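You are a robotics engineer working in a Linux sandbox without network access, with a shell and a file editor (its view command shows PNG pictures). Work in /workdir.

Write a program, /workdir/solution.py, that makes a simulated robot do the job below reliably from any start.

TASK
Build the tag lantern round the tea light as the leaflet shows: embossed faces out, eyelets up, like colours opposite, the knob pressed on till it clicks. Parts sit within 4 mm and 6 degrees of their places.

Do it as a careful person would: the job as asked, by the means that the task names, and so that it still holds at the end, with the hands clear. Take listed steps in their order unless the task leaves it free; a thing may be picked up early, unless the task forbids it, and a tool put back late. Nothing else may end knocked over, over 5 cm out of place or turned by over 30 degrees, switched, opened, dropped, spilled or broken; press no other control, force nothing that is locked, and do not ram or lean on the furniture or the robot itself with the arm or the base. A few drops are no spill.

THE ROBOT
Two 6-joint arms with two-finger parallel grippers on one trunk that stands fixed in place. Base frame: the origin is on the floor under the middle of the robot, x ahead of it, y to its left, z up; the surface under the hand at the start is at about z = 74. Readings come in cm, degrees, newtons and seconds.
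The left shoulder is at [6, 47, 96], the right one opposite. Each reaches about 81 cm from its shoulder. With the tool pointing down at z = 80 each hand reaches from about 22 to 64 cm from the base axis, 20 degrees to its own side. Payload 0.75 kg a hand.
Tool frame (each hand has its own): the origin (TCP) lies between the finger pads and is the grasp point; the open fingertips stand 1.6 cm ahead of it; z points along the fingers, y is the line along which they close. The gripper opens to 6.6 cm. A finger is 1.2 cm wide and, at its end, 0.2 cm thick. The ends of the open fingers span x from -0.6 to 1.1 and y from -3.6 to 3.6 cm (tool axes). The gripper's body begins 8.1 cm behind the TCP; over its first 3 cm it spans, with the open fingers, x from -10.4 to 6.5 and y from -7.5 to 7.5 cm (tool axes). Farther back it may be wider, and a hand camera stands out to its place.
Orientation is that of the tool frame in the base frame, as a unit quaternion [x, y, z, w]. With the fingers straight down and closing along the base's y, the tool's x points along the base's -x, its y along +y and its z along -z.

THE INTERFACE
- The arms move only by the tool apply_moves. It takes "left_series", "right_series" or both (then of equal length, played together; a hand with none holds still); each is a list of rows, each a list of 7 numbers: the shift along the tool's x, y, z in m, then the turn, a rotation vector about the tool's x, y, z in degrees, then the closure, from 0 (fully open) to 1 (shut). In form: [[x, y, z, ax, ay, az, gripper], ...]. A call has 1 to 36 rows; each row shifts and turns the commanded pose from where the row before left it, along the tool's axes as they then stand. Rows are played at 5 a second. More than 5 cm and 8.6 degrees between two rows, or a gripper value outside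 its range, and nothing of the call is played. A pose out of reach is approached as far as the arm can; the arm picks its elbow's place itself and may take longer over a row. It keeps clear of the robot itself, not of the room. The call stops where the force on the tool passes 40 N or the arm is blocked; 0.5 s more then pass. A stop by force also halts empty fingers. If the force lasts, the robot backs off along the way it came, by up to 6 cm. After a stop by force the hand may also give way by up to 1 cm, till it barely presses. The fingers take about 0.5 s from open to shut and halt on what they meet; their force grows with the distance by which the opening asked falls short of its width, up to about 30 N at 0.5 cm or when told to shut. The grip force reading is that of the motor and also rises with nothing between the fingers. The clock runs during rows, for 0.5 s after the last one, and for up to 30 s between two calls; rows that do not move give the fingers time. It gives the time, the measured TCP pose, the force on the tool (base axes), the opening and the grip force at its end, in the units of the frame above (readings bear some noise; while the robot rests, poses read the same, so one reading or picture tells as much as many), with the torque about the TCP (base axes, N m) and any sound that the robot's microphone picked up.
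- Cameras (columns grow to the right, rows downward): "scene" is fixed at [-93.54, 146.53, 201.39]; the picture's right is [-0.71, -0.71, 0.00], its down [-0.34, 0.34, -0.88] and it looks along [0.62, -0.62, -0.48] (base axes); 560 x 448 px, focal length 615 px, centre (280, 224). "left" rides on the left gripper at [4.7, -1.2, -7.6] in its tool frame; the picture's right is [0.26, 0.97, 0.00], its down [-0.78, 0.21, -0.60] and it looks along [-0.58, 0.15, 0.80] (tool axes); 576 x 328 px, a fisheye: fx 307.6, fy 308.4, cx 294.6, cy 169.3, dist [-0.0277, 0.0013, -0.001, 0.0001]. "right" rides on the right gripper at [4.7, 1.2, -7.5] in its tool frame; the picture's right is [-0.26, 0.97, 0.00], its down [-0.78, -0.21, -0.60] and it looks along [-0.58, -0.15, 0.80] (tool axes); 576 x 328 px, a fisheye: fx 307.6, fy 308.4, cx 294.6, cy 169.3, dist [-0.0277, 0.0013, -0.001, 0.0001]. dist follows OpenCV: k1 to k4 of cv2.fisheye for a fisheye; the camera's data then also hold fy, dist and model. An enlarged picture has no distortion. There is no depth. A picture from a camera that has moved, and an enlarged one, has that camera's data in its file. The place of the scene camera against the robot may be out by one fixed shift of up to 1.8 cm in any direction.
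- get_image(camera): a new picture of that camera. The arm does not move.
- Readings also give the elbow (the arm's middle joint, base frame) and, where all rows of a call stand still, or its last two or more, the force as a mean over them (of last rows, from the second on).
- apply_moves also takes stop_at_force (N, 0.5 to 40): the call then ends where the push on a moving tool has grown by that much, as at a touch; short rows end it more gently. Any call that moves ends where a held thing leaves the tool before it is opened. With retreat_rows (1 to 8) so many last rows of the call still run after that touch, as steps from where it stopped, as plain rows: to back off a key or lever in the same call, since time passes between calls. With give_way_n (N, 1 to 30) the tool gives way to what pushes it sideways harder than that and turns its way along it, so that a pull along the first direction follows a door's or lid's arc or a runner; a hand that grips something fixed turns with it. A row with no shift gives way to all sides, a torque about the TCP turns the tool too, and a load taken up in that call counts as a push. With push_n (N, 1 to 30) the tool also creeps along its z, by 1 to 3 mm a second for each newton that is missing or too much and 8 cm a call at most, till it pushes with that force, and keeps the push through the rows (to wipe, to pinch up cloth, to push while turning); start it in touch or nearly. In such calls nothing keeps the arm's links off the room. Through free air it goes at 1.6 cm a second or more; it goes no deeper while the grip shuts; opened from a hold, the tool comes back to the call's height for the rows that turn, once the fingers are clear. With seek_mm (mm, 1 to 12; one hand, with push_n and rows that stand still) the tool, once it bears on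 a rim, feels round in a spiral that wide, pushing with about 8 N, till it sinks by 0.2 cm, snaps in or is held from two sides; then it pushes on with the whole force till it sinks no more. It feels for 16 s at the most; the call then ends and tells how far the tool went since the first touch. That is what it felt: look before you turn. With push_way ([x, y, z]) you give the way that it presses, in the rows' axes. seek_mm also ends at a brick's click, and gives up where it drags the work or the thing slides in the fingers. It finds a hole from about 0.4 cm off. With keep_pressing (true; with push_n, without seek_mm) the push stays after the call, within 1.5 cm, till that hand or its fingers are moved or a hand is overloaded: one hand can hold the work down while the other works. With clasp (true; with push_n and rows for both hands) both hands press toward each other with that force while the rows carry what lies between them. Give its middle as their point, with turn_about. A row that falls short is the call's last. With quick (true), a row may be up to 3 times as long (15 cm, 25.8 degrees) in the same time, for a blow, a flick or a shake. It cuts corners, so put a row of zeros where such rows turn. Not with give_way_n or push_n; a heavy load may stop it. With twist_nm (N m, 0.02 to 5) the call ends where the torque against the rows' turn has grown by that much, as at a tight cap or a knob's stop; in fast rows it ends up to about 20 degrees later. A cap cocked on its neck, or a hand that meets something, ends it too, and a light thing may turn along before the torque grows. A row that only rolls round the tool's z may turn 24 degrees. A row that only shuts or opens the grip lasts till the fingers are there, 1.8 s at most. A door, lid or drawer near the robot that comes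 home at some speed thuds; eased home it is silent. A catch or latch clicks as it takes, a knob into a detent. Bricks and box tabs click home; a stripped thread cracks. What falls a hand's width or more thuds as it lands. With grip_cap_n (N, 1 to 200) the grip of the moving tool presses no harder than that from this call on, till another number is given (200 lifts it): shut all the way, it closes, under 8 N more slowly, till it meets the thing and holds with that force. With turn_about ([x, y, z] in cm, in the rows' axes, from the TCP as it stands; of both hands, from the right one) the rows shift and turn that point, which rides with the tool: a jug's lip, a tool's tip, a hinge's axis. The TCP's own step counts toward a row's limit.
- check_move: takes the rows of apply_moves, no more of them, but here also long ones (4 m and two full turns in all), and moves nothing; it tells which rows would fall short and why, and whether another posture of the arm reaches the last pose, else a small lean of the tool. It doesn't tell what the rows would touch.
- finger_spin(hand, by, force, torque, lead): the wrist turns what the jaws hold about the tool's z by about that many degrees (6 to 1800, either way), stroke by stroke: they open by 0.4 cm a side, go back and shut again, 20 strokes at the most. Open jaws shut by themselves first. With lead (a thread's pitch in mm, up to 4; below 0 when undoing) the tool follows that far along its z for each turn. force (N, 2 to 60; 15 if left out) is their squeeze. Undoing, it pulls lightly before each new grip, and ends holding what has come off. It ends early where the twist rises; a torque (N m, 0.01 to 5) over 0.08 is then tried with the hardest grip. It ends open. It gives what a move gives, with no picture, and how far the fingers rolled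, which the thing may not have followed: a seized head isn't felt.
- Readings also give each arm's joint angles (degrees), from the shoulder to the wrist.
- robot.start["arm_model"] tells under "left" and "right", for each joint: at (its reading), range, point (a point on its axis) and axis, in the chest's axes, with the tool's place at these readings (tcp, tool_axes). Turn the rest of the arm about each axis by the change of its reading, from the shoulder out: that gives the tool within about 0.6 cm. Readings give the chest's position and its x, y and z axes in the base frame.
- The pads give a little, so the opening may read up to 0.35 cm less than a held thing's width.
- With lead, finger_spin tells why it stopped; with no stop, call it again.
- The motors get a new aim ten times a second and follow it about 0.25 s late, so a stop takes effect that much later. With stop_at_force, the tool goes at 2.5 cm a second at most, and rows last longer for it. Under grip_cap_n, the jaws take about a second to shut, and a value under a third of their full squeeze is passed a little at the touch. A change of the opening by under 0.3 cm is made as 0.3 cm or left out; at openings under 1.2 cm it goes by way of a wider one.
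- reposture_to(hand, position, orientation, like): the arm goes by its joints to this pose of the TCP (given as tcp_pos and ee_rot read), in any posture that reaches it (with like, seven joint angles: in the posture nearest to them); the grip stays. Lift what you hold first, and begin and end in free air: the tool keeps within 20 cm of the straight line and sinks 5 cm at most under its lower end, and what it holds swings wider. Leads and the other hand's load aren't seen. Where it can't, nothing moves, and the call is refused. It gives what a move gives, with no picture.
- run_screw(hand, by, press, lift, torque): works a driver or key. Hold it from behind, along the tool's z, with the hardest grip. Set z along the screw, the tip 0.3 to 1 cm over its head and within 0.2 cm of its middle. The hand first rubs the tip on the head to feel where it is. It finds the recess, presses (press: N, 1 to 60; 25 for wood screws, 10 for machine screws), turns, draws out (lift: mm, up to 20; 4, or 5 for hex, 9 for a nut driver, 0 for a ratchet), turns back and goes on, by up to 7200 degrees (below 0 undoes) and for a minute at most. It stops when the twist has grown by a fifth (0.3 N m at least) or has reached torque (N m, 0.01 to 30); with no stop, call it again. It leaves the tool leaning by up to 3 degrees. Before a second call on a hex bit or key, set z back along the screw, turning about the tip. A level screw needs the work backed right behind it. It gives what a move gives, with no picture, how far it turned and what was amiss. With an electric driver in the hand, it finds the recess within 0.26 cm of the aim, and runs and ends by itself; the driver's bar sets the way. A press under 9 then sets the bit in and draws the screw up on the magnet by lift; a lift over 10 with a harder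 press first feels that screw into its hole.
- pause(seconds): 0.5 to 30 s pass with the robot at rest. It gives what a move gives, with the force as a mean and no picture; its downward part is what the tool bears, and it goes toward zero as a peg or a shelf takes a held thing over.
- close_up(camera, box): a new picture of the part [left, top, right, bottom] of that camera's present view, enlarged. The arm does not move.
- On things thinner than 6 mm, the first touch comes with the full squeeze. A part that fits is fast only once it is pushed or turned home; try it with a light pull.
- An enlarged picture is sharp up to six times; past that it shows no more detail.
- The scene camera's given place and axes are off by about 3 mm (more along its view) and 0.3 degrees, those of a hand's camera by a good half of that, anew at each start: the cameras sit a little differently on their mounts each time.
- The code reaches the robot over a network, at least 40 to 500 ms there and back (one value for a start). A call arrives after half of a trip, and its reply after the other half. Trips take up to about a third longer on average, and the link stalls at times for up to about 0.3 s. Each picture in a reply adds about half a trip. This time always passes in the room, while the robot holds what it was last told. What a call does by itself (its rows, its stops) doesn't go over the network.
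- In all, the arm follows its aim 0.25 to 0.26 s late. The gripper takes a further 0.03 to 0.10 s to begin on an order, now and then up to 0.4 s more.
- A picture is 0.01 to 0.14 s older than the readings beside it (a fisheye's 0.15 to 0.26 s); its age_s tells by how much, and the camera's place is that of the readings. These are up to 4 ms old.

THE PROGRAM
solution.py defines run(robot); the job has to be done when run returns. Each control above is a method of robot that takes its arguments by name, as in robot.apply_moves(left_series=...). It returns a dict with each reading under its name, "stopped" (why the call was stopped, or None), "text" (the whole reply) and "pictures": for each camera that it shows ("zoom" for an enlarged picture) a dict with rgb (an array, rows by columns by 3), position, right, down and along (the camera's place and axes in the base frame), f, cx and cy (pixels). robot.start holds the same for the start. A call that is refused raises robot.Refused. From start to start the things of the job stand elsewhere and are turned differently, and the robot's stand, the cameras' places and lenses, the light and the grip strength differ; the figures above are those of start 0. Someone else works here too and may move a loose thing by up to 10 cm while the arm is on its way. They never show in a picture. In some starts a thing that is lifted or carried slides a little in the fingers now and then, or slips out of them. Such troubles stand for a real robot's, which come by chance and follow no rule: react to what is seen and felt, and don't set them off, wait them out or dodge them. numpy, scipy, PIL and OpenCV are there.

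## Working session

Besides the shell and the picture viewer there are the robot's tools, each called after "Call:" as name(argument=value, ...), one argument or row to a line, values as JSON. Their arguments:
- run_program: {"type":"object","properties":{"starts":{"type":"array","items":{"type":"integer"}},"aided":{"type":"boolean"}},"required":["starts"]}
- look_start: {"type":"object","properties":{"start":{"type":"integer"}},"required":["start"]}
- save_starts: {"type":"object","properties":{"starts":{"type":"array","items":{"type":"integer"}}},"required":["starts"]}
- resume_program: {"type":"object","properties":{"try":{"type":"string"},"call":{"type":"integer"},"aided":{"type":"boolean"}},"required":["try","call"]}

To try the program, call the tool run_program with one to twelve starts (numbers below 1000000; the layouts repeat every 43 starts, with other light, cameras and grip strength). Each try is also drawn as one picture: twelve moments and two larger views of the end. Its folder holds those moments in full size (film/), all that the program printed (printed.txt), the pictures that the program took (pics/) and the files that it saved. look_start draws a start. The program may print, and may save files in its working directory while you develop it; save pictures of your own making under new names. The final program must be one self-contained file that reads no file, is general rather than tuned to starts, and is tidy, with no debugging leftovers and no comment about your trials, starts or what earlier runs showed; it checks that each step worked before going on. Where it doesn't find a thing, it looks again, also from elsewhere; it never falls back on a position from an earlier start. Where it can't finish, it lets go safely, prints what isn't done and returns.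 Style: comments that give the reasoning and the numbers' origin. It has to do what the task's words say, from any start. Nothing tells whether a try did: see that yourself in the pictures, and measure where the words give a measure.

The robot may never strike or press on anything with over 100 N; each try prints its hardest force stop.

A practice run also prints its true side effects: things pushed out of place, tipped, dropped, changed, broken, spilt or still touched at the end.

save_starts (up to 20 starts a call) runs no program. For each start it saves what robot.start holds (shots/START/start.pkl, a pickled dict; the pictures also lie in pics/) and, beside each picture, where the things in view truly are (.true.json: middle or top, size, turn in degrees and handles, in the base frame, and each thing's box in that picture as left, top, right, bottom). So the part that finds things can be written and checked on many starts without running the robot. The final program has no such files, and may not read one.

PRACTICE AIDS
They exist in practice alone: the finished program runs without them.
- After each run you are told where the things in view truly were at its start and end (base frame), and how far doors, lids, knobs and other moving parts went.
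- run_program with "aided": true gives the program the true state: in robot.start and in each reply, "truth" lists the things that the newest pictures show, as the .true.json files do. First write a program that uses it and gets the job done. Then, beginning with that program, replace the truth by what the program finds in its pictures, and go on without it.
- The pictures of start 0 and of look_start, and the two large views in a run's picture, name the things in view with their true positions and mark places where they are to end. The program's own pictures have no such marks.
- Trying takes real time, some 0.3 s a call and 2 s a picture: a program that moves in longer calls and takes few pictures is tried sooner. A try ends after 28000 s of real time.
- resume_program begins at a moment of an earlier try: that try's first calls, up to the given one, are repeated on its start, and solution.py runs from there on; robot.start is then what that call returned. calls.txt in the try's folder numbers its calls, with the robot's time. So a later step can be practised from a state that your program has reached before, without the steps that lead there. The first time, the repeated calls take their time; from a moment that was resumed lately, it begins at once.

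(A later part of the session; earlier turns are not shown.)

```bash
cd /workdir && for d in runs/055_start*; do echo "== $d"; sed -n '/#### TIP/,$p' $d/log.txt | grep -E "####|cannot|examine .* (93|168|45) |inspect|RECOVER|Traceback|Error|plan" | cut -c1-175 | sed -E 's/ x \[[^]]*\]//g; s/ q \[.*//' | head -40; done
```

```text
== runs/055_start603
  76   95s #### TIP roof 100 False
  76   95s plan NONE roof
  76   95s cannot tip
  76   95s #### TIP frame 45 True
  76  114s plan left frame pick lean 15 toward -136 seat lean 30 toward 0 [58.36 21.93 78.38] tilt 45
 107  148s inspect True [  0.93 504.  ] frame at [57.43 22.08 76.11] yaw -2 tilt 9.0 | err [ 0.63 -0.32  0.01] yaw 0 true tilt 10
 107  149s #### FOUND frame at [57.43 22.08 76.11] yaw -2 tilt 9.0 | err [ 0.63 -0.32  0.01] yaw 0 true tilt 10
 122  163s inspect True [  0.94 499.  ] frame at [57.42 22.08 76.11] yaw -2 tilt 9.0 | err [ 0.62 -0.32  0.01] yaw 0 true tilt 10
 122  163s #### RIGHTED frame at [57.42 22.08 76.11] yaw -2 tilt 9.0 | err [ 0.62 -0.32  0.01] yaw 0 true tilt 10
 122  163s #### TIP tea light 115 False
 122  164s plan NONE tea light
 122  164s cannot tip
== runs/055_start604
  76   97s #### TIP roof 100 False
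  76   98s plan right roof pick lean 48 toward 72 seat lean 50 toward 60 [ 40.97 -33.55  79.47] tilt 100
 106  130s inspect False [  0.19 260.  ] roof at [ 41.44 -35.04  77.52] yaw 73 tilt 15.8 | err [ 0.74 -0.84  0.52] yaw 14 true tilt 131
 109  133s inspect False [  0.19 260.  ] roof at [ 42.4  -36.81  77.91] yaw 58 tilt 4.8 | err [ 1.7  -2.61  0.91] yaw -1 true tilt 131
 112  135s inspect False [  0.21 260.  ] roof at [ 38.23 -33.93  77.28] yaw 70 tilt 10.7 | err [-2.47  0.27  0.28] yaw 11 true tilt 131
 124  147s inspect False [  0.33 260.  ] roof at [ 40.85 -34.41  76.08] yaw 56 tilt 6.6 | err [ 0.15 -0.21 -0.92] yaw -3 true tilt 131
 127  149s inspect False [  0.14 260.  ] roof at [ 41.82 -38.8   78.12] yaw 8 tilt 11.2 | err [ 1.12 -4.6   1.12] yaw 39 true tilt 131
 130  151s inspect False [  0.19 260.  ] roof at [ 38.38 -36.86  77.19] yaw 67 tilt 8.2 | err [-2.32 -2.66  0.19] yaw 8 true tilt 131
 151  183s   examine roof 168 [ 41.  -33.5] share 0.81
 153  205s inspect True [  0.77 509.  ] roof at [ 40.83 -34.02  77.14] yaw -121 tilt 130.8 | err [0.13 0.18 0.14] yaw 0 true tilt 131
 153  205s #### FOUND roof at [ 40.83 -34.02  77.14] yaw -121 tilt 130.8 | err [0.13 0.18 0.14] yaw 0 true tilt 131
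 153  205s plan right roof pick lean 41 toward 59 seat lean 70 toward -90 [ 40.13 -34.42  76.46] tilt 20
 176  236s inspect True [  0.91 520.  ] roof at [ 40.48 -34.34  77.23] yaw 89 tilt 0.4 | err [ 0.08 -0.04 -0.17] yaw -0 true tilt 0
 191  253s inspect True [  0.92 520.  ] roof at [ 40.45 -34.34  77.23] yaw 89 tilt 0.1 | err [ 0.05 -0.04 -0.17] yaw -0 true tilt 0
 191  253s #### RIGHTED roof at [ 40.45 -34.34  77.23] yaw 89 tilt 0.1 | err [ 0.05 -0.04 -0.17] yaw -0 true tilt 0
 191  253s #### TIP frame 45 True
 191  261s plan left frame pick lean 31 toward -100 seat lean 15 toward -120 [55.94 39.82 77.58] tilt 45
 230  310s inspect True [  0.95 485.  ] frame at [56.68 40.35 75.63] yaw 67 tilt 17.1 | err [-0.02  0.25 -0.17] yaw 0 true tilt 17
 230  310s #### FOUND frame at [56.68 40.35 75.63] yaw 67 tilt 17.1 | err [-0.02  0.25 -0.17] yaw 0 true tilt 17
 230  310s plan left frame pick lean 2 toward -119 seat lean 15 toward -90 [36.85  1.   74.  ] tilt 0
 261  346s inspect True [  0.92 520.  ] frame at [37.04  0.86 74.59] yaw 90 tilt 0.3 | err [-0.06 -0.04  0.09] yaw -0 true tilt 0
 261  346s #### RIGHTED frame at [37.04  0.86 74.59] yaw 90 tilt 0.3 | err [-0.06 -0.04  0.09] yaw -0 true tilt 0
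 261  346s #### TIP tea light 90 False
 261  347s plan left tea light pick lean 25 toward -100 seat lean 45 toward 60 [37.62 20.56 77.1 ] tilt 90
 289  370s inspect False [ 0.25 59.  ] tea light at [37.91 20.63 76.86] yaw 1 tilt 14.3 | err [0.71 1.73 0.16] yaw 30 true tilt 90
 292  373s inspect False [ 0.17 65.  ] tea light at [ 39.67 -15.41  76.99] yaw 2 tilt 19.8 | err [  2.47 -34.31   0.29] yaw 31 true tilt 90
 295  376s inspect False [ 0.2 70. ] tea light at [ 32.74 -15.95  76.26] yaw 0 tilt 16.1 | err [ -4.46 -34.85  -0.44] yaw 29 true tilt 90
 307  388s inspect False [ 0.27 55.  ] tea light at [37.3  19.08 76.57] yaw -0 tilt 12.4 | err [ 0.1   0.18 -0.13] yaw 29 true tilt 90
 314  398s inspect False [ 0.22 68.  ] tea light at [ 54.83 -13.26  76.95] yaw 2 tilt 29.3 | err [ 17.63 -32.16   0.25] yaw 31 true tilt 90
 317  402s inspect False [ 0.22 70.  ] tea light at [ 51.68 -14.16  76.81] yaw -4 tilt 36.3 | err [ 14.48 -33.06   0.11] yaw 25 true tilt 90
 329  415s inspect False [ 0.32 41.  ] tea light at [ 54.5  -16.01  76.2 ] yaw -0 tilt 30.9 | err [ 17.3  -34.91  -0.5 ] yaw 29 true tilt 90
 332  418s inspect False [ 0.23 67.  ] tea light at [34.1  21.55 77.15] yaw -2 tilt 20.2 | err [-3.1   2.65  0.45] yaw 27 true tilt 90
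 335  422s inspect False [ 0.25 45.  ] tea light at [ 54.88 -26.6   76.64] yaw -1 tilt 29.4 | err [ 17.68 -45.5   -0.06] yaw 28 true tilt 90
 347  435s   examine tea light 45 [38.5 20.5] share 0.67
 349  441s inspect True [  0.7 142. ] tea light at [37.1  18.76 76.77] yaw -29 tilt 89.8 | err [-0.1  -0.14  0.07] yaw 0 true tilt 90
 349  441s #### FOUND tea light at [37.1  18.76 76.77] yaw -29 tilt 89.8 | err [-0.1  -0.14  0.07] yaw 0 true tilt 90
 349  442s plan left tea light pick lean 45 toward 59 seat lean 45 toward 60 [39.17 22.   74.8 ] tilt 0
 384  477s inspect True [  0.84 107.  ] tea light at [39.42 21.85 76.61] yaw 0 tilt 0.5 | err [ 0.02 -0.05  0.01] yaw -38 true tilt 0
 384  477s #### RIGHTED tea light at [39.42 21.85 76.61] yaw 0 tilt 0.5 | err [ 0.02 -0.05  0.01] yaw -38 true tilt 0
== runs/055_start605
  81  101s #### TIP roof 100 False
  81  102s plan right roof pick lean 53 toward 121 seat lean 40 toward -60 [37.62 -9.45 78.67] tilt 100
 112  134s inspect False [  0.25 260.  ] roof at [ 38.1  -10.13  76.31] yaw 15 tilt 22.7 | err [ 1.3  -1.93  0.11] yaw -16 true tilt 131
 115  136s inspect False [  0.2 260. ] roof at [ 34.28 -10.59  76.73] yaw 90 tilt 19.4 | err [-2.52 -2.39  0.53] yaw -31 true tilt 131
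 118  138s inspect False [  0.19 260.  ] roof at [40.47 -8.81 76.46] yaw 89 tilt 22.6 | err [ 3.67 -0.61  0.26] yaw -32 true tilt 131
 130  150s inspect False [  0.26 260.  ] roof at [ 38.06 -10.18  75.92] yaw 18 tilt 19.7 | err [ 1.26 -1.98 -0.28] yaw -13 true tilt 131
 133  151s inspect False [  0.27 260.  ] roof at [37.01 -7.62 76.15] yaw 23 tilt 15.1 | err [ 0.21  0.58 -0.05] yaw -8 true tilt 131
 136  154s inspect False [  0.11 260.  ] roof at [ 39.64 -14.44  76.79] yaw 17 tilt 8.8 | err [ 2.84 -6.24  0.59] yaw -14 true tilt 131
 148  166s inspect False [  0.24 260.  ] roof at [36.6  -9.09 75.57] yaw 30 tilt 6.5 | err [-0.2  -0.89 -0.63] yaw -1 true tilt 131
 151  168s inspect False [  0.15 260.  ] roof at [ 35.43 -12.44  76.82] yaw 67 tilt 17.0 | err [-1.37 -4.24  0.62] yaw 36 true tilt 131
 154  171s inspect False [  0.25 260.  ] roof at [35.43 -7.75 77.59] yaw 29 tilt 4.4 | err [-1.37  0.45  1.39] yaw -2 true tilt 131
 166  192s   examine roof 168 [ 37. -10.] share 0.84
 168  215s inspect True [  0.86 387.  ] roof at [37.31 -9.4  76.49] yaw 30 tilt 131.1 | err [ 0.51 -1.2   0.29] yaw -1 true tilt 131
 168  215s #### FOUND roof at [37.31 -9.4  76.49] yaw 30 tilt 131.1 | err [ 0.51 -1.2   0.29] yaw -1 true tilt 131
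 168  216s plan right roof pick lean 41 toward -60 seat lean 70 toward 90 [36.78 -8.58 75.66] tilt 20
 191  244s inspect True [  0.89 520.  ] roof at [36.85 -8.89 76.45] yaw 0 tilt 0.1 | err [ 0.45 -0.99 -0.15] yaw -1 true tilt 0
 206  260s inspect True [  0.88 520.  ] roof at [36.92 -8.84 76.4 ] yaw -0 tilt 0.2 | err [ 0.52 -0.94 -0.2 ] yaw -1 true tilt 0
 206  260s #### RIGHTED roof at [36.92 -8.84 76.4 ] yaw -0 tilt 0.2 | err [ 0.52 -0.94 -0.2 ] yaw -1 true tilt 0
 206  260s #### TIP frame 65 True
 206  272s plan left frame pick lean 3 toward 113 seat lean 50 toward -60 [53.71 35.97 79.28] tilt 65
 238  304s inspect False [  0.31 173.  ] frame at [53.91 34.46 74.99] yaw 21 tilt 6.6 | err [ 1.71 -2.44 -2.91] yaw -1 true tilt 52
 241  307s inspect False [  0.22 236.  ] frame at [57.52 33.81 76.14] yaw 71 tilt 6.8 | err [ 5.32 -3.09 -1.76] yaw -41 true tilt 52
 244  310s inspect False [  0.34 260.  ] frame at [ 39.91 -25.28  76.22] yaw 1 tilt 0.1 | err [-12.29 -62.18  -1.68] yaw -21 true tilt 52
 256  321s inspect False [  0.22 229.  ] frame at [55.43 34.72 76.46] yaw 21 tilt 10.1 | err [ 3.23 -2.18 -1.44] yaw -1 true tilt 52
 259  324s inspect False [  0.09 260.  ] frame at [34.99  0.43 75.25] yaw 1 tilt 0.7 | err [-17.21 -36.47  -2.65] yaw -21 true tilt 52
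 262  326s inspect False [  0.22 260.  ] frame at [27.41 20.73 75.09] yaw 88 tilt 13.4 | err [-24.79 -16.17  -2.81] yaw -24 true tilt 52
 274  338s inspect False [  0.18 260.  ] frame at [ 53.47 -60.27  74.54] yaw -1 tilt 4.0 | err [  1.27 -97.17  -3.36] yaw -23 true tilt 52
 277  340s inspect False [  0.21 260.  ] frame at [ 44.77 -59.53  75.03] yaw -1 tilt 1.7 | err [ -7.43 -96.43  -2.87] yaw -23 true tilt 52
 280  344s inspect False [  0.05 260.  ] frame at [ 48.87 -61.8   75.03] yaw 30 tilt 4.9 | err [ -3.33 -98.7   -2.87] yaw 8 true tilt 52
 292  357s   examine frame 93 [51.5 36. ] share 0.98
 294  367s inspect True [  0.96 520.  ] frame at [53.68 35.78 77.89] yaw 21 tilt 51.9 | err [ 1.48 -1.12 -0.01] yaw -1 true tilt 52
 294  367s #### FOUND frame at [53.68 35.78 77.89] yaw 21 tilt 51.9 | err [ 1.48 -1.12 -0.01] yaw -1 true tilt 52
 294  367s plan left frame pick lean 37 toward -69 seat lean 15 toward -0 [48.49 43.   74.  ] tilt 0
 326  402s inspect True [  0.96 520.  ] frame at [48.89 42.78 74.63] yaw 90 tilt 0.3 | err [ 1.39 -1.12  0.13] yaw -1 true tilt 0
 326  402s #### RIGHTED frame at [48.89 42.78 74.63] yaw 90 tilt 0.3 | err [ 1.39 -1.12  0.13] yaw -1 true tilt 0
 326  402s #### TIP tea light 90 False
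 326  403s plan left tea light pick lean 45 toward 41 seat lean 45 toward 60 [43.27 17.56 77.1 ] tilt 90
 359  435s inspect True [  0.84 131.  ] tea light at [44.81 19.16 76.63] yaw 3 tilt 0.3 | err [ 1.21 -1.24  0.03] yaw -41 true tilt 0
 359  435s #### FOUND tea light at [44.81 19.16 76.63] yaw 3 tilt 0.3 | err [ 1.21 -1.24  0.03] yaw -41 true tilt 0
 374  451s inspect True [  0.86 107.  ] tea light at [44.7  19.29 76.54] yaw -1 tilt 0.6 | err [ 1.1  -1.11 -0.06] yaw -45 true tilt 0
== runs/055_start606
  81   97s #### TIP roof 55 True
  81  110s plan right roof pick lean 24 toward -177 seat lean 15 toward 0 [ 43.97 -33.06  78.72] tilt 55
 113  142s inspect True [  0.92 520.  ] roof at [ 42.88 -33.11  77.66] yaw 85 tilt 15.7 | err [-0.12 -0.01 -0.14] yaw -0 true tilt 15
 113  142s #### FOUND roof at [ 42.88 -33.11  77.66] yaw 85 tilt 15.7 | err [-0.12 -0.01 -0.14] yaw -0 true tilt 15
 113  143s plan right roof pick lean 16 toward -5 seat lean 0 toward 0 [ 37.98 -47.    75.  ] tilt 0
 143  172s inspect True [  0.87 520.  ] roof at [ 38.15 -46.71  76.29] yaw 0 tilt 0.1 | err [-0.15  0.09 -0.31] yaw -1 true tilt 0
 143  172s #### RIGHTED roof at [ 38.15 -46.71  76.29] yaw 0 tilt 0.1 | err [-0.15  0.09 -0.31] yaw -1 true tilt 0
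 143  172s #### TIP frame 45 True
 143  179s plan left frame pick lean 7 toward 175 seat lean 45 toward 30 [50.87 13.7  78.38] tilt 45
 176  216s inspect True [  0.98 520.  ] frame at [50.3  12.77 76.08] yaw 32 tilt 14.9 | err [-0.1  -0.13  0.08] yaw -1 true tilt 15
 176  216s #### FOUND frame at [50.3  12.77 76.08] yaw 32 tilt 14.9 | err [-0.1  -0.13  0.08] yaw -1 true tilt 15
 191  231s inspect True [  0.98 520.  ] frame at [50.33 12.73 76.12] yaw 32 tilt 14.9 | err [-0.07 -0.17  0.12] yaw -1 true tilt 15
 191  231s #### RIGHTED frame at [50.33 12.73 76.12] yaw 32 tilt 14.9 | err [-0.07 -0.17  0.12] yaw -1 true tilt 15
 191  231s #### TIP tea light 115 False
 191  231s plan NONE tea light
 191  231s cannot tip
== runs/055_start607
  79   97s #### TIP roof 100 False
  79   97s plan NONE roof
  79   97s cannot tip
  79   97s #### TIP frame 45 True
  79  116s plan left frame pick lean 12 toward -3 seat lean 30 toward -90 [60.4  32.61 77.58] tilt 45
 112  153s inspect True [  0.97 520.  ] frame at [60.88 33.48 75.74] yaw 2 tilt 16.4 | err [-0.32 -0.02 -0.06] yaw -0 true tilt 17
 112  153s #### FOUND frame at [60.88 33.48 75.74] yaw 2 tilt 16.4 | err [-0.32 -0.02 -0.06] yaw -0 true tilt 17
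 112  154s plan left frame pick lean 31 toward -88 seat lean 15 toward 60 [47.5 40.  74. ] tilt 0
 145  189s inspect True [  0.95 520.  ] frame at [47.56 40.05 74.59] yaw 60 tilt 0.2 | err [-0.34  0.05  0.09] yaw -0 true tilt 0
 145  189s #### RIGHTED frame at [47.56 40.05 74.59] yaw 60 tilt 0.2 | err [-0.34  0.05  0.09] yaw -0 true tilt 0
 145  189s #### TIP tea light 90 False
 145  190s plan left tea light pick lean 45 toward 41 seat lean 45 toward 30 [45.93 16.9  77.1 ] tilt 90
 175  220s inspect False [ 0.3 51. ] tea light at [45.37 16.33 76.06] yaw -2 tilt 27.1 | err [ 0.47  0.33 -0.64] yaw -33 true tilt 90
 178  224s inspect False [ 0.37 58.  ] tea light at [ 39.31 -24.43  76.08] yaw 3 tilt 49.0 | err [ -5.59 -40.43  -0.62] yaw -28 true tilt 90
 181  227s inspect False [ 0.18 67.  ] tea light at [54.85  8.74 76.5 ] yaw -3 tilt 29.5 | err [ 9.95 -7.26 -0.2 ] yaw -34 true tilt 90
 193  238s inspect False [ 0.17 66.  ] tea light at [ 53.18 -18.84  77.07] yaw 2 tilt 31.1 | err [  8.28 -34.84   0.37] yaw -29 true tilt 90
 196  241s inspect False [ 0.15 53.  ] tea light at [ 44.06 -19.58  76.6 ] yaw 4 tilt 35.6 | err [ -0.84 -35.58  -0.1 ] yaw -27 true tilt 90
 203  249s inspect False [ 0.19 70.  ] tea light at [ 39.58 -19.94  77.3 ] yaw 3 tilt 26.5 | err [ -5.32 -35.94   0.6 ] yaw -28 true tilt 90
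 216  263s inspect False [ 0.3 47. ] tea light at [ 60.36 -20.77  76.53] yaw 4 tilt 31.5 | err [ 15.46 -36.77  -0.17] yaw -27 true tilt 90
 219  266s inspect False [ 0.34 41.  ] tea light at [ 59.77 -31.73  76.91] yaw 6 tilt 32.2 | err [ 14.87 -47.73   0.21] yaw -25 true tilt 90
 222  269s inspect False [ 0.26 58.  ] tea light at [ 60.01 -42.12  76.73] yaw -1 tilt 17.4 | err [ 15.11 -58.12   0.03] yaw -32 true tilt 90
 234  282s   examine tea light 45 [46. 17.] share 0.62
 236  288s inspect True [  0.63 138.  ] tea light at [44.44 16.06 76.69] yaw -57 tilt 89.6 | err [-0.46  0.06 -0.01] yaw 2 true tilt 90
 236  288s #### FOUND tea light at [44.44 16.06 76.69] yaw -57 tilt 89.6 | err [-0.46  0.06 -0.01] yaw 2 true tilt 90
 236  289s plan left tea light pick lean 45 toward 23 seat lean 45 toward 60 [43.82 16.   74.8 ] tilt 0
 267  322s inspect True [  0.91 106.  ] tea light at [43.9  15.75 76.56] yaw -0 tilt 0.5 | err [-0.3  -0.05 -0.04] yaw 42 true tilt 0
 267  322s #### RIGHTED tea light at [43.9  15.75 76.56] yaw -0 tilt 0.5 | err [-0.3  -0.05 -0.04] yaw 42 true tilt 0
== runs/055_start608
  79  104s #### TIP roof 100 False
  79  104s plan right roof pick lean 60 toward -88 seat lean 40 toward -60 [ 38.49 -39.45  79.47] tilt 100
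 111  135s inspect False [  0.24 260.  ] roof at [ 37.17 -38.56  77.06] yaw 30 tilt 12.8 | err [-1.53 -0.26  0.06] yaw -1 true tilt 131
 114  137s inspect False [  0.15 260.  ] roof at [ 38.77 -44.63  77.51] yaw 30 tilt 2.2 | err [ 0.07 -6.33  0.51] yaw -1 true tilt 131
 117  139s inspect False [  0.21 260.  ] roof at [ 35.23 -40.36  77.36] yaw 70 tilt 8.2 | err [-3.47 -2.06  0.36] yaw 39 true tilt 131
 130  152s inspect False [  0.27 260.  ] roof at [ 37.36 -38.42  77.01] yaw 29 tilt 12.5 | err [-1.34 -0.12  0.01] yaw -2 true tilt 131
 133  154s inspect False [  0.17 260.  ] roof at [ 36.27 -39.03  77.31] yaw 30 tilt 4.4 | err [-2.43 -0.73  0.31] yaw -1 true tilt 131
 136  156s inspect False [  0.19 260.  ] roof at [ 34.64 -43.34  77.69] yaw 29 tilt 6.2 | err [-4.06 -5.04  0.69] yaw -2 true tilt 131
 157  183s   examine roof 168 [ 38. -39.] share 0.89
 159  206s inspect True [  0.87 431.  ] roof at [ 38.1  -38.77  77.08] yaw 30 tilt 131.2 | err [-0.6  -0.47  0.08] yaw -1 true tilt 131
 159  206s #### FOUND roof at [ 38.1  -38.77  77.08] yaw 30 tilt 131.2 | err [-0.6  -0.47  0.08] yaw -1 true tilt 131
 159  206s plan right roof pick lean 41 toward -60 seat lean 70 toward -90 [ 37.65 -37.42  76.46] tilt 20
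 182  236s inspect True [  0.87 520.  ] roof at [ 37.62 -37.16  77.2 ] yaw -0 tilt 0.4 | err [-0.78 -0.26 -0.2 ] yaw -1 true tilt 0
 197  252s inspect True [  0.86 520.  ] roof at [ 37.62 -37.2   77.21] yaw -0 tilt 0.4 | err [-0.78 -0.3  -0.19] yaw -1 true tilt 0
 197  252s #### RIGHTED roof at [ 37.62 -37.2   77.21] yaw -0 tilt 0.4 | err [-0.78 -0.3  -0.19] yaw -1 true tilt 0
 197  252s #### TIP frame 45 True
 197  259s plan left frame pick lean 19 toward -127 seat lean 30 toward 30 [49.16  9.44 78.38] tilt 45
 226  291s inspect False [  0.1 251. ] frame at [52.24 53.17 74.82] yaw -1 tilt 5.1 | err [ 3.74 44.37 -1.18] yaw -29 true tilt 14
 229  294s inspect False [  0.23 260.  ] frame at [38.76 54.81 75.93] yaw 1 tilt 7.5 | err [-9.74 46.01 -0.07] yaw -27 true tilt 14
 234  300s inspect True [  0.98 520.  ] frame at [48.41  8.35 75.98] yaw 26 tilt 13.7 | err [-0.09 -0.45 -0.02] yaw -2 true tilt 14
 234  300s #### FOUND frame at [48.41  8.35 75.98] yaw 26 tilt 13.7 | err [-0.09 -0.45 -0.02] yaw -2 true tilt 14
 248  315s inspect False [  0.12 260.  ] frame at [53.59 52.45 74.69] yaw 28 tilt 2.1 | err [ 5.09 43.65 -1.31] yaw 0 true tilt 14
 254  324s inspect True [  0.98 520.  ] frame at [48.44  8.3  76.  ] yaw 26 tilt 13.5 | err [-0.06 -0.5  -0.  ] yaw -2 true tilt 14
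 254  324s #### RIGHTED frame at [48.44  8.3  76.  ] yaw 26 tilt 13.5 | err [-0.06 -0.5  -0.  ] yaw -2 true tilt 14
 254  324s #### TIP tea light 90 False
 254  325s plan left tea light pick lean 45 toward 21 seat lean 45 toward 60 [41.13 17.56 77.1 ] tilt 90
 283  355s inspect False [ 0.07 71.  ] tea light at [22.12 22.45 75.22] yaw -2 tilt 30.9 | err [-18.08   6.05  -1.48] yaw 27 true tilt 90
 286  357s inspect False [ 0.25 54.  ] tea light at [40.35 16.17 76.43] yaw 0 tilt 13.8 | err [ 0.15 -0.23 -0.27] yaw 29 true tilt 90
 289  360s inspect False [ 0.14 63.  ] tea light at [ 39.4  -19.18  76.9 ] yaw 3 tilt 29.0 | err [ -0.8  -35.58   0.2 ] yaw 32 true tilt 90
 301  370s inspect False [ 0.25 56.  ] tea light at [40.28 16.21 76.58] yaw -0 tilt 13.0 | err [ 0.08 -0.19 -0.12] yaw 29 true tilt 90
 308  379s inspect False [ 0.21 70.  ] tea light at [ 53.42 -19.15  76.75] yaw -3 tilt 20.0 | err [ 13.22 -35.55   0.05] yaw 26 true tilt 90
 311  383s inspect False [ 0.19 72.  ] tea light at [50.32 54.56 76.41] yaw 0 tilt 19.4 | err [10.12 38.16 -0.29] yaw 29 true tilt 90
 323  395s inspect False [ 0.15 70.  ] tea light at [36.55  9.84 76.89] yaw 0 tilt 28.2 | err [-3.65 -6.56  0.19] yaw 29 true tilt 90
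 326  398s inspect False [ 0.27 42.  ] tea light at [ 46.54 -20.34  76.23] yaw -5 tilt 31.3 | err [  6.34 -36.74  -0.47] yaw 24 true tilt 90
 329  402s inspect False [ 0.25 57.  ] tea light at [ 53.17 -41.74  76.81] yaw -0 tilt 16.6 | err [ 12.97 -58.14   0.11] yaw 29 true tilt 90
 341  415s   examine tea light 45 [24. 23.] share 0.21
 341  415s inspect False [ 0.21 68.  ] tea light at [24.05 22.08 75.79] yaw -31 tilt 62.6 | err [-16.15   5.68  -0.91] yaw -2 true tilt 90
 349  428s   examine tea light 45 [41. 17.] share 0.66
 351  434s inspect True [  0.69 142.  ] tea light at [40.08 15.86 76.73] yaw -30 tilt 90.4 | err [-0.12 -0.54  0.03] yaw -1 true tilt 90
 351  434s #### FOUND tea light at [40.08 15.86 76.73] yaw -30 tilt 90.4 | err [-0.12 -0.54  0.03] yaw -1 true tilt 90
```

```bash
cd /workdir && ls && cat dev/make.sh && wc -l src/*.py && diff -r src src_052 | head -300
```

```text
chk
dev
j.png
log.txt
mont.py
pics
runs
shots
solution.py
solution_053.py
src
src_026
src_031
src_033
src_035
src_037
src_040
src_042
src_046
src_052
start0
#!/bin/bash
cat /workdir/src/p*.py > /workdir/solution.py; cd /workdir; python -m py_compile solution.py && wc -l solution.py; rm -rf __pycache__
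    10 src/p00_head.py
   122 src/p10_geometry.py
    77 src/p15_colours.py
   248 src/p20_shapes.py
   256 src/p30_vision.py
   325 src/p40_arm.py
   195 src/p50_cell.py
   311 src/p55_survey.py
   413 src/p60_job.py
   488 src/p70_build.py
    10 src/p80_run.py
  2455 total
diff -r src/p55_survey.py src_052/p55_survey.py
49c49
< def axis_turns(tilts, apart, yaws=(0,)):
---
> def axis_turns(tilts, apart):
51c51
<     return [turn(tilt * heading(way)) @ turn([0, 0, yaw]) for tilt in tilts for yaw in yaws
---
>     return [turn(tilt * heading(way)) for tilt in tilts
56,68c56,63
< # origin over the ground, the turns to try, and the doubt of its pose round each of them.
< Look = collections.namedtuple("Look", "test width height origin turns doubt")
< QUARTER = axis_turns((0,), 360, range(0, 90, 15))
< LOOKS = {FOOT: Look(is_dark_wood, 10, 76.0, FOOT_HEIGHT, QUARTER, (0.7, 0.7, 1.2, 3, 3, 6)),
<          FRAME: Look(is_dark_wood, 9, 76.3, 0.7, QUARTER, (0.7, 0.7, 0.6, 6, 6, 6)),
<          ROOF: Look(is_red_copper, 8, 76.5, 1.3, QUARTER, (0.7, 0.7, 0.6, 7, 7, 6)),
<          TEA_LIGHT: Look(is_pale, 3.8, 76.0, 0.2, axis_turns((0, 15, 30), 20), (0.7, 0.7, 0.4, 7, 7, 6)),
<          KNOB: Look(is_jet, 2, 75.6, 1.05, axis_turns(range(0, 181, 30), 30), (0.7, 0.7, 0.25, 10, 10, 6))}
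< # A part that has fallen may lean on something, or lie on its side; the roof then rests at 131 degrees.
< WIDE = (0.9, 0.9, 0.9, 9, 9, 9)
< TUMBLED = {FRAME: Look(is_dark_wood, 8, 78.0, 3.0, axis_turns((25, 50, 75), 25, (0, 30, 60)), WIDE),
<            ROOF: Look(is_red_copper, 7, 78.5, 3.3, axis_turns((25, 50, 75, 105, 131), 25, (0, 30, 60)), WIDE),
<            TEA_LIGHT: Look(is_pale, 3.4, 76.2, 1.9, axis_turns((60, 90, 120, 150), 25), (0.7, 0.7, 0.7, 9, 9, 6))}
---
> # origin over the ground and the doubt of that, the turns to try and the doubt of the tilt round each.
> Look = collections.namedtuple("Look", "test width height origin depth turns tilt")
> QUARTER = [turn([0, 0, yaw]) for yaw in range(0, 90, 15)]
> LOOKS = {FOOT: Look(is_dark_wood, 10, 76.0, FOOT_HEIGHT, 1.2, QUARTER, 3),
>          FRAME: Look(is_dark_wood, 9, 76.3, 0.7, 0.6, QUARTER, 6),
>          ROOF: Look(is_red_copper, 8, 76.5, 1.3, 0.6, QUARTER, 7),
>          TEA_LIGHT: Look(is_pale, 3.8, 76.0, 0.2, 0.4, axis_turns((0, 15, 30), 20), 7),
>          KNOB: Look(is_jet, 2, 75.6, 1.05, 0.25, axis_turns(range(0, 181, 30), 30), 10)}
160,161c155,156
<                         share, view = self.examine(arm, self.foot, look, place)
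<                         if share > 0.75 or self.try_turns([view], self.foot, look, self.foot.at) > 0.75:
---
>                         share, view = self.examine(arm, self.foot, place)
>                         if share > 0.75 or self.try_turns([view], self.foot, self.foot.at) > 0.75:
232c227
<     def examine(self, arm, part, look, place):
---
>     def examine(self, arm, part, place):
233a229
>         look = LOOKS[part.shape]
237c233
<         return self.try_turns([view], part, look, [*place, self.ground(place) + look.origin]), view
---
>         return self.try_turns([view], part, [*place, self.ground(place) + look.origin]), view
239,240c235,237
<     def try_turns(self, views, part, look, at):
<         part.doubt = np.array(look.doubt, float)
---
>     def try_turns(self, views, part, at):
>         look = LOOKS[part.shape]
>         part.doubt = np.array([0.7, 0.7, look.depth, look.tilt, look.tilt, 6])
250,251c247
<         usual, other = LOOKS[part.shape], self.other(arm)
<         tumbled = TUMBLED.get(part.shape, usual)
---
>         look, other = LOOKS[part.shape], self.other(arm)
253,254c249
<         for arm, again, look in ((arm, 0, usual), (arm, 1, usual), (other, 0, usual), (arm, 0, tumbled),
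<                                  (other, 0, tumbled), (arm, 2, usual), (other, 1, usual), (arm, 1, tumbled)):
---
>         for arm, again in ((arm, 0), (arm, 1), (other, 0), (arm, 2), (other, 1)):
260c255
<                     if self.inspect(arm, part, look, place):
---
>                     if self.inspect(arm, part, place):
287c282
<     def inspect(self, arm, part, look, place):
---
>     def inspect(self, arm, part, place):
289a285
>         look = LOOKS[part.shape]
299c295
<             share, first = self.examine(arm, part, look, place)
---
>             share, first = self.examine(arm, part, place)
307c303
<                 self.try_turns([first, second], part, look, part.at)
---
>                 self.try_turns([first, second], part, part.at)
diff -r src/p60_job.py src_052/p60_job.py
25,29c25,27
< def tea_light_grips(leans=(0, 15, 30, 45)):
<     """From above, the fingers keep off the foot; from the side, they end 6 mm past the middle of its wall."""
<     for toward, lean in itertools.product(range(0, 360, 20), leans):
<         from_side = tips(0.85 * UP, toward, lean) @ pose([0, 0, 0.6])
<         yield abs(lean - 15) / 40, from_side if lean > 45 else low_tips(1.05 * UP, toward, lean), 3.8
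---
> def tea_light_grips():
>     for toward, lean in itertools.product(range(0, 360, 20), (0, 15, 30, 45)):
>         yield abs(lean - 15) / 40, low_tips(1.05 * UP, toward, lean), 3.8
52,55c50,53
< def roof_grips(leans=(0, 10, 20, 30, 40)):
<     """By the cupola; past 70 degrees the fingers must lie higher to clear the slope."""
<     for toward, lean in itertools.product(range(0, 360, 90), leans):
<         yield lean / 50, low_tips((2.2 + max(0, lean - 70) / 35) * UP, toward, lean), 2.85
---
> def roof_grips():
>     """By the cupola."""
>     for toward, lean in itertools.product(range(0, 360, 90), (0, 10, 20, 30, 40)):
>         yield lean / 50, low_tips(2.2 * UP, toward, lean), 2.85
76d73
< # Up to 40 degrees, the roof and the tea light settle upright by themselves.
78,80c75,76
<            TEA_LIGHT: (lambda: tea_light_grips(range(0, 121, 15)), {0: 0, 20: 4, 40: 6}),
<            ROOF: (lambda: roof_grips(range(0, 91, 10)), {0: 0, 20: 4, 40: 6}),
<            POST: (post_grips, {0: 0}), FRAME: (frame_grips, {0: 0})}
---
>            POST: (post_grips, {0: 0}), TEA_LIGHT: (tea_light_grips, {0: 0}),
>            FRAME: (frame_grips, {0: 0}), ROOF: (roof_grips, {0: 0})}
265c261
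<         elif not self.inspect(arm, part, LOOKS[part.shape], part.middle[:2]):
---
>         elif not self.inspect(arm, part, part.middle[:2]):
```

```bash
cd /workdir && cat dev/tumble.py && cat dev/dev.py && cat dev/full.py && cat dev/summ.sh && ls runs 2>/dev/null | tail -5; ls | head -100
```

```text
import sys; sys.path.insert(0,'/workdir/dev')
from dev import *
import dev
_ex=Survey.examine
FIRST=[None]; ON=[False]
def examine(self,arm,part,look,place):
    r=_ex(self,arm,part,look,place)
    if ON[0]: dump('one_%d'%NC[0],self,part,place,r[1],TRUTH)
    return r
Survey.examine=examine
@after(Survey,'overlook')
def _(self,r,*a):
    if ON[0]: dump('over_%d'%NC[0],self,r,TRUTH)
def tip(c,arm,part,grips,tilt,near,rng):
    """lets the part go tilted, on open ground or beside something"""
    size=part.shape.high-part.shape.low
    def seats(grip):
        for yaw in range(0,360,30):
            for way in (1,-1):
                R=turn([0,0,yaw])@turn([0,way*tilt,0])@turn([0,0,90-bearing(grip[:3,1])])
                if near is None:
                    for k,spot in enumerate(c.spare_spots(arm,part,np.linalg.norm(size)/2,[])[:1] if False else SPOTS): yield rng.random()*.5+k/10,shifted(resting(part.shape,R,spot),.4*UP)
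                else:
                    for b in near:
                        d=unit(R[:,2]*[1,1,0])
                        for off in np.arange(2,8,.4):
                            p=b.at+d*off; T=shifted(resting(part.shape,R,np.r_[p[:2],c.ground(p)]),.4*UP)
                            if c.room([(part.shape,T)],c.obstacles(arm,[part]))>.25:
                                if off<6: yield rng.random()*.5,T
                                break
    SPOTS=c.spare_spots(arm,part,np.linalg.norm(size)/2,[])[:4]
    plan=c.plan(arm,part,grips,seats,3)
    if not plan: log('cannot tip'); return False
    grip,width,seat=plan
    c.park(c.other(arm)); c.take(arm,part,grip,width); c.lift(arm)
    c.travel(arm,arm.carrying(shifted(seat,3*UP)),.3); arm.line(arm.carrying(seat),step=.6,free=False)
    c.let_go(arm); c.link.call('pause',seconds=2); c.park(arm); c.forget(part)
    return True
def run(robot):
    try:
        c=Builder(robot); c.survey(); rng=np.random.default_rng(int(abs(c.foot.at[0])*1000))
        with contextlib.suppress(Trouble): c.find(c.right,c.knob)
        which=rng.integers(2)
        jobs=[(c.right,c.roof,[(0,*g[1:]) for g in roof_grips(range(0,71,10))],(55,c.tags) if which else (100,None)),
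              (c.left,c.frame,[(0,*g[1:]) for g in frame_grips()],(rng.choice([45,65]),c.posts)),
              (c.left,c.tea_light,[(0,*g[1:]) for g in tea_light_grips(range(0,76,15))],(rng.choice([90,115]),None))]
        for arm,part,grips,(tilt,near) in jobs:
            try:
                log('#### TIP',part.name,tilt,near is not None)
                ON[0]=False
                if not tip(c,arm,part,grips,tilt,near,rng): continue
                checkpoint(c,'tip%d'%NC[0]); ON[0]=True
                c.find(arm,part); log('#### FOUND',err(part)); ON[0]=False
                def step():
                    if tilt_of(part.world)<15 and not c.worker.held: return True
                    c.lay_anew(arm,part)
                c.keep_trying(arm,part,step); c.park(c.worker); c.forget(part); c.find(arm,part); log('#### RIGHTED',err(part))
            except Trouble as t:
                log('#### FAILED',part.name,t,[t for n,L in TRUTH.items() if part.name in n for t in [(L[-1]['centre'],L[-1]['tilt'])]])
                with contextlib.suppress(Trouble): c.back_off(c.worker); c.clear_hands()
        log('ALL DONE')
    except Exception: log(traceback.format_exc())
"""instrumentation for the src program"""
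from load import *
import load, io, traceback, os
LOG=open('log.txt','w'); CALLS=open('moves.txt','w'); NC=[0]; T0=time.time(); TRUTH={}; NSAVE=[0]; SAVE=[True]
def log(*a): print('%4d %4.0fs'%(NC[0],time.time()-T0),*a,file=LOG,flush=True)
def save(name,ims,cols=None,sc=1.):
    if not SAVE[0]: return
    NSAVE[0]+=1; sheet(ims,cols or min(len(ims),4),sc,out='v%04d_%03d_%s.jpg'%(NC[0],NSAVE[0],name.replace(' ','')))
_call=Link.call
def call(self,control,**kw):
    NC[0]+=1; r=_call(self,control,**kw)
    for t in r.get('truth') or []:
        L=TRUTH.setdefault(t['name'],[]); L[:]=[u for u in L if ('post' in t['name'] or 'tag' in t['name']) and 'board' not in t['name'] and np.linalg.norm(np.subtract(u['centre'],t['centre']))>2]+[t]
    if 'time_s' in r:
        side='left' if 'left_series' in kw else 'right'
        print(NC[0],control,side,len(kw.get(side+'_series',[])),{k:v for k,v in kw.items() if 'series' not in k},'t',r['time_s'],r[side+'_tcp_pos'],'q',r[side+'_joint angles'],'F',r[side+'_contact_force'],'op',r[side+'_opening'],'STOP '+str(r['stopped']) if r['stopped'] else '',[l for l in r['text'].split('\n') if not l.startswith(('time_s','left_','right_','chest','truth','left joints allow','right joints allow'))],file=CALLS,flush=True)
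    return r
Link.call=call
MID={'foot':-1.1,'tea light':1.8,'frame':.5,'roof':1.575,'knob':0,'post':6.7,'tag':5.4}
def err(part):
    key={'post':'grooved','tag':'pierced','roof':'copper'}.get(part.name,part.name); c=apply(part.world,[0,0,MID[part.name]])
    ts=[t for n,L in TRUTH.items() if key in n for t in L]
    s='%s at %s yaw %.0f tilt %.1f'%(part.name,c,yaw_of(part.world),tilt_of(part.world))
    if not ts: return s
    t=min(ts,key=lambda t:np.linalg.norm(c-t['centre']))
    return s+' | err %s yaw %.0f true tilt %s'%(c-t['centre'],wrap(yaw_of(part.world)-t['yaw'],90),t['tilt'])
def after(cls,name):
    def deco(g):
        f=getattr(cls,name)
        def w(self,*a,**k):
            r=f(self,*a,**k); g(self,r,*a,**k); return r
        setattr(cls,name,w)
    return deco
LAST=[None]
@after(Fit,'polish')
def _(self,r,*a,**k): LAST[0]=self
def show(name,F=None,sc=1.):
    F=F or LAST[0]; save(name,[overlay(v,F.targets) for v in F.views],sc=sc)
@after(Survey,'examine')
def _(self,r,arm,part,look,place): log('  examine',part.name,len(look.turns),place,'share %.2f'%r[0]); save('ex_'+part.name,[overlay(r[1],[part])])
@after(Survey,'solve_offsets')
def _(self,r,s):
    if len(s)==6: log('offsets',self.left.offsets,self.right.offsets,'misfit %.1f'%r,err(self.foot))
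@after(Survey,'inspect')
def _(self,r,arm,part,look,place): log('inspect',r,np.array(LAST[0].support()),err(part)); show('in_'+part.name)
@after(Survey,'find_board')
def _(self,r,*a): log('board',[round(LAST[0].support(p)[0],2) for p in r],err(r[0]),err(r[-1])); show('board')
@after(Survey,'overlook')
def _(self,r,*a): save('over',[v.rgb[::-1,::-1,::-1].clip(0,255).astype('u1') for v in r])
SEAT=[None]
def before(cls,name):
    def deco(g):
        f=getattr(cls,name)
        def w(self,*a,**k):
            g(self,*a,**k); return f(self,*a,**k)
        setattr(cls,name,w)
    return deco
def grip_text(G):
    z=G[:3,2]; return 'lean %.0f toward %.0f x %s'%(np.arccos(np.clip(-z[2],-1,1))/RAD,bearing(z),G[:3,0])
@after(Hands,'plan')
def _(self,r,arm,part,*a):
    if r is None: log('plan NONE',part.name); dump(f'fail_{NC[0]}_plan',self); return
    log('plan',arm.side,part.name,'pick',grip_text(part.world@r[0]),'seat',grip_text(r[2]@r[0]),r[2][:3,3],'tilt',round(tilt_of(r[2])),'q',*[q.round() for q in (arm.posture(part.world@r[0]),arm.posture(r[2]@r[0])) if q is not None])
@before(Builder,'recover')
def _(self,part,trouble):
    log('!! RECOVER',part.name,repr(trouble),[f'{f.name}:{f.lineno}' for f in traceback.extract_tb(trouble.__traceback__) if f.name!='w'])
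    checkpoint(self,'rec%d'%NC[0])
    if isinstance(trouble,Lost): log('   support',np.array(LAST[0].support())); show('lost')
@after(Arm,'bear_down')
def _(self,r,j,d): log('  bear %.1f'%d,difference(self.pose(),self.pose(j)),'F',self.reading('contact_force'),self.reading('ft_torque'),r['stopped'] or '',[l for l in r['text'].split('\n') if 'heard' in l])
@after(Hands,'take')
def _(self,r,arm,part,*a): log('took',np.array(LAST[0].support()),'open',arm.reading('opening'),'F',arm.reading('contact_force'),err(part))
@before(Arm,'settle')
def _(self,T,within=0,*a,**k):
    if within==.1: show('take'); log('  at grip',np.array(LAST[0].support()),err(LAST[0].targets[0]))
@after(Arm,'settle')
def _(self,r,T,within=0,tries=0,point=(0,0,0)): log('  settled',(apply(self.pose(),point)-apply(T,point))*10,'mm')
@before(Builder,'insert')
def _(self,arm,joint,seat,base): SEAT[0]=(seat,base,joint,arm.held)
def rel(self):
    seat,base,joint,part=SEAT[0]; e=inverse(self.aim(seat,base))@part.world
    return 'rel %s %s'%(e[:3,3]-[0,0,joint.depth],turn_of(e).round(1))
@after(Hands,'measure')
def _(self,F,arm,base,*a,**k):
    log('  measure',rel(self),*(['grooves',np.array([apply(inverse(arm.held.world)@p.world,(POST_LENGTH-1)*UP)[:2] for p in base]).round(2).tolist()] if arm.held.name=='tag' else []),'own/side',*['%.2f/%d'%Fit(vs,[arm.held],[arm.pads]).support() for vs in ([v for v in F.views if v.camera is arm.camera],[v for v in F.views if v.camera is not arm.camera])],'sup',[round(F.support(b)[0],2) for b in F.targets],'pads',arm.pads.T[:3,3],turn_of(arm.pads.T).round(1),'tops',[(apply(b.T,POST_LENGTH*UP)[:2]-PITCH*np.sign(b.T[:2,3])).round(2).tolist() for b in base if b.shape is POST]); show('m_'+arm.held.name,F)
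@after(Arm,'line')
def _(self,r,*poses,**k):
    if k.get('free',True)==False: log('  touchy line miss',difference(self.pose(),poses[-1]),'F',self.reading('contact_force'))
@after(Builder,'confirm')
def _(self,r,arm,part,seat):
    e=inverse(seat.world)@part.world; log('confirm',r,e[:3,3],turn_of(e).round(1),np.array(LAST[0].support(part)),err(part)); show('c_'+part.name)
@after(Hands,'line_up')
def _(self,r,arm,goal,points,within):
    grip=arm.pads.T@arm.held.T; m=points.mean(0); z=apply(goal,m)[2]; pt=apply(grip,m)
    log('  lined up',((apply(inverse(goal)@arm.pose(arm.dipped(arm.joints(),pt,z))@grip,points)-points)[:,:2]*10).round(1).tolist(),rel(self))
@after(Hands,'dip')
def _(self,r,arm,d): log('  dipped',rel(self),'F',arm.reading('contact_force'))
@after(Hands,'side_views')
def _(self,r,*a): log('  side %.2f'%LAST[0].support()[0],err(self.foot))
KD=[]
@after(Arm,'play')
def _(self,r,*a,**k):
    q=self.joints(); c=self.kinematics.solve(self.command,q)
    if c is None or r['stopped']: return
    T,P,A=self.kinematics.chain(q); F=np.array(self.reading('contact_force')); M=np.array(self.reading('ft_torque'))
    KD.append(np.r_[self.side=='left',c-q,np.cross(A,(T[:3,3]-P)/100)@F+A@M])
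    if len(KD)%20==0: np.save('kd.npy',KD)
@after(Builder,'find_lantern')
def _(self,r,arm): log('foot',np.array(LAST[0].support()),err(self.foot))
@after(Builder,'building_place')
def _(self,r,*a): log('place',bool(a),r[:2,3],round(yaw_of(r)),r is self.foot.T)
@after(Builder,'fit')
def _(self,r,arm,part,*a): checkpoint(self,'%02d'%len(self.built))
SHAPES={k:v for k,v in vars(load).items() if isinstance(v,Shape)}
class P(pickle.Pickler):
    def persistent_id(self,o):
        if isinstance(o,Link): return 'link'
        if isinstance(o,Shape):
            for k,v in SHAPES.items():
                if v is o: return k
def checkpoint(cell,name):
    with open(f'cp_{name}.pkl','wb') as f: P(f).dump((NC[0],cell))
    log('== checkpoint',name)
def dump(name,cell,*extra):
    with open(f'{name}.pkl','wb') as f: P(f).dump(({k:v for k,v in cell.link.readings.items() if k not in('pictures','truth')},cell,extra))
def offline(path):
    class R: start={}
    link=Link(R)
    class U(pickle.Unpickler):
        def persistent_load(self,k): return link if k=='link' else SHAPES[k]
    link.readings,cell,extra=U(open(path,'rb')).load(); return cell,extra
def dump_on_trouble(cls,name):
    f=getattr(cls,name)
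    def w(self,*a,**k):
        try: return f(self,*a,**k)
        except Trouble as t:
            log('!!',name,t)
            try: dump(f'fail_{NC[0]}_{name}',self,[list(x) if hasattr(x,'__next__') else x for x in a],k)
            except Exception as e: log('no dump',e)
            raise
    setattr(cls,name,w)
for n in ('travel','viewpoint'): dump_on_trouble(Cell,n)
def restore(robot,path):
    link=Link(robot)
    class U(pickle.Unpickler):
        def persistent_load(self,k): return link if k=='link' else SHAPES[k]
    NC[0],cell=U(open(path,'rb')).load(); return cell

@after(Survey,'find_mount')
def _(self,r,arm): log('mount',arm.side,np.array(LAST[0].support()),(inverse(LAST[0].start[0])@arm.mount)[:3,3])
@after(Hands,'find_in_hand')
def _(self,r,arm):
    F=Fit(LAST[0].views,[arm.held],[arm.pads,self.other(arm).hand]); F.search(2).run(); log('in hand',np.array(F.support()),arm.pads.T[:3,3],turn_of(arm.pads.T).round(1),err(arm.held)); show('inhand',F)
@after(Survey,'look_again')
def _(self,r,arm,part): log('look again',r,np.array(LAST[0].support()),err(part)); show('again')
@after(Hands,'set_down')
def _(self,r,arm,seat): log('set down',err(arm.held),'F',arm.reading('contact_force'))
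@after(Builder,'right_post')
def _(self,r,arm,post): log('righted',arm.side,err(post))
_cp=Builder.check_post
def check_post(self,post,views):
    s=Fit(views,[post],[post]).support(); last=LAST[0]
    try: _cp(self,post,views)
    finally:
        if s[0]<.6: log('  check post',np.array(s),(post.T-self.seats[post])[:3,3],round(tilt_of(post.T),1))
Builder.check_post=check_post
import sys; sys.path.insert(0,'/workdir/dev')
from dev import *
def run(robot):
    try:
        c=Builder(robot); c.build(); c.clear_hands(); log('ALL DONE')
    except Exception: log(traceback.format_exc())
#!/bin/bash
# summary of a run
for d in /workdir/runs/$1_start*; do echo "== $(basename $d): $(grep -c 'confirm True' $d/log.txt) in; $(tail -2 $d/log.txt | grep -v '^$' | tail -1 | cut -c1-110); measures $(grep -c ' measure ' $d/log.txt)"; grep -h "RECOVER\|confirm False\|plan NONE" $d/log.txt | cut -c1-${2:-130} | head -${3:-6}; grep -h -o "^[0-9]* .*heard: [a-z]*" $d/moves.txt | awk '{printf "%s:%s ",$1,$NF}'; echo; done
055_start604
055_start605
055_start606
055_start607
055_start608
chk
dev
j.png
log.txt
mont.py
pics
runs
shots
solution.py
solution_053.py
src
src_026
src_031
src_033
src_035
src_037
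src_040
src_042
src_046
src_052
start0
```

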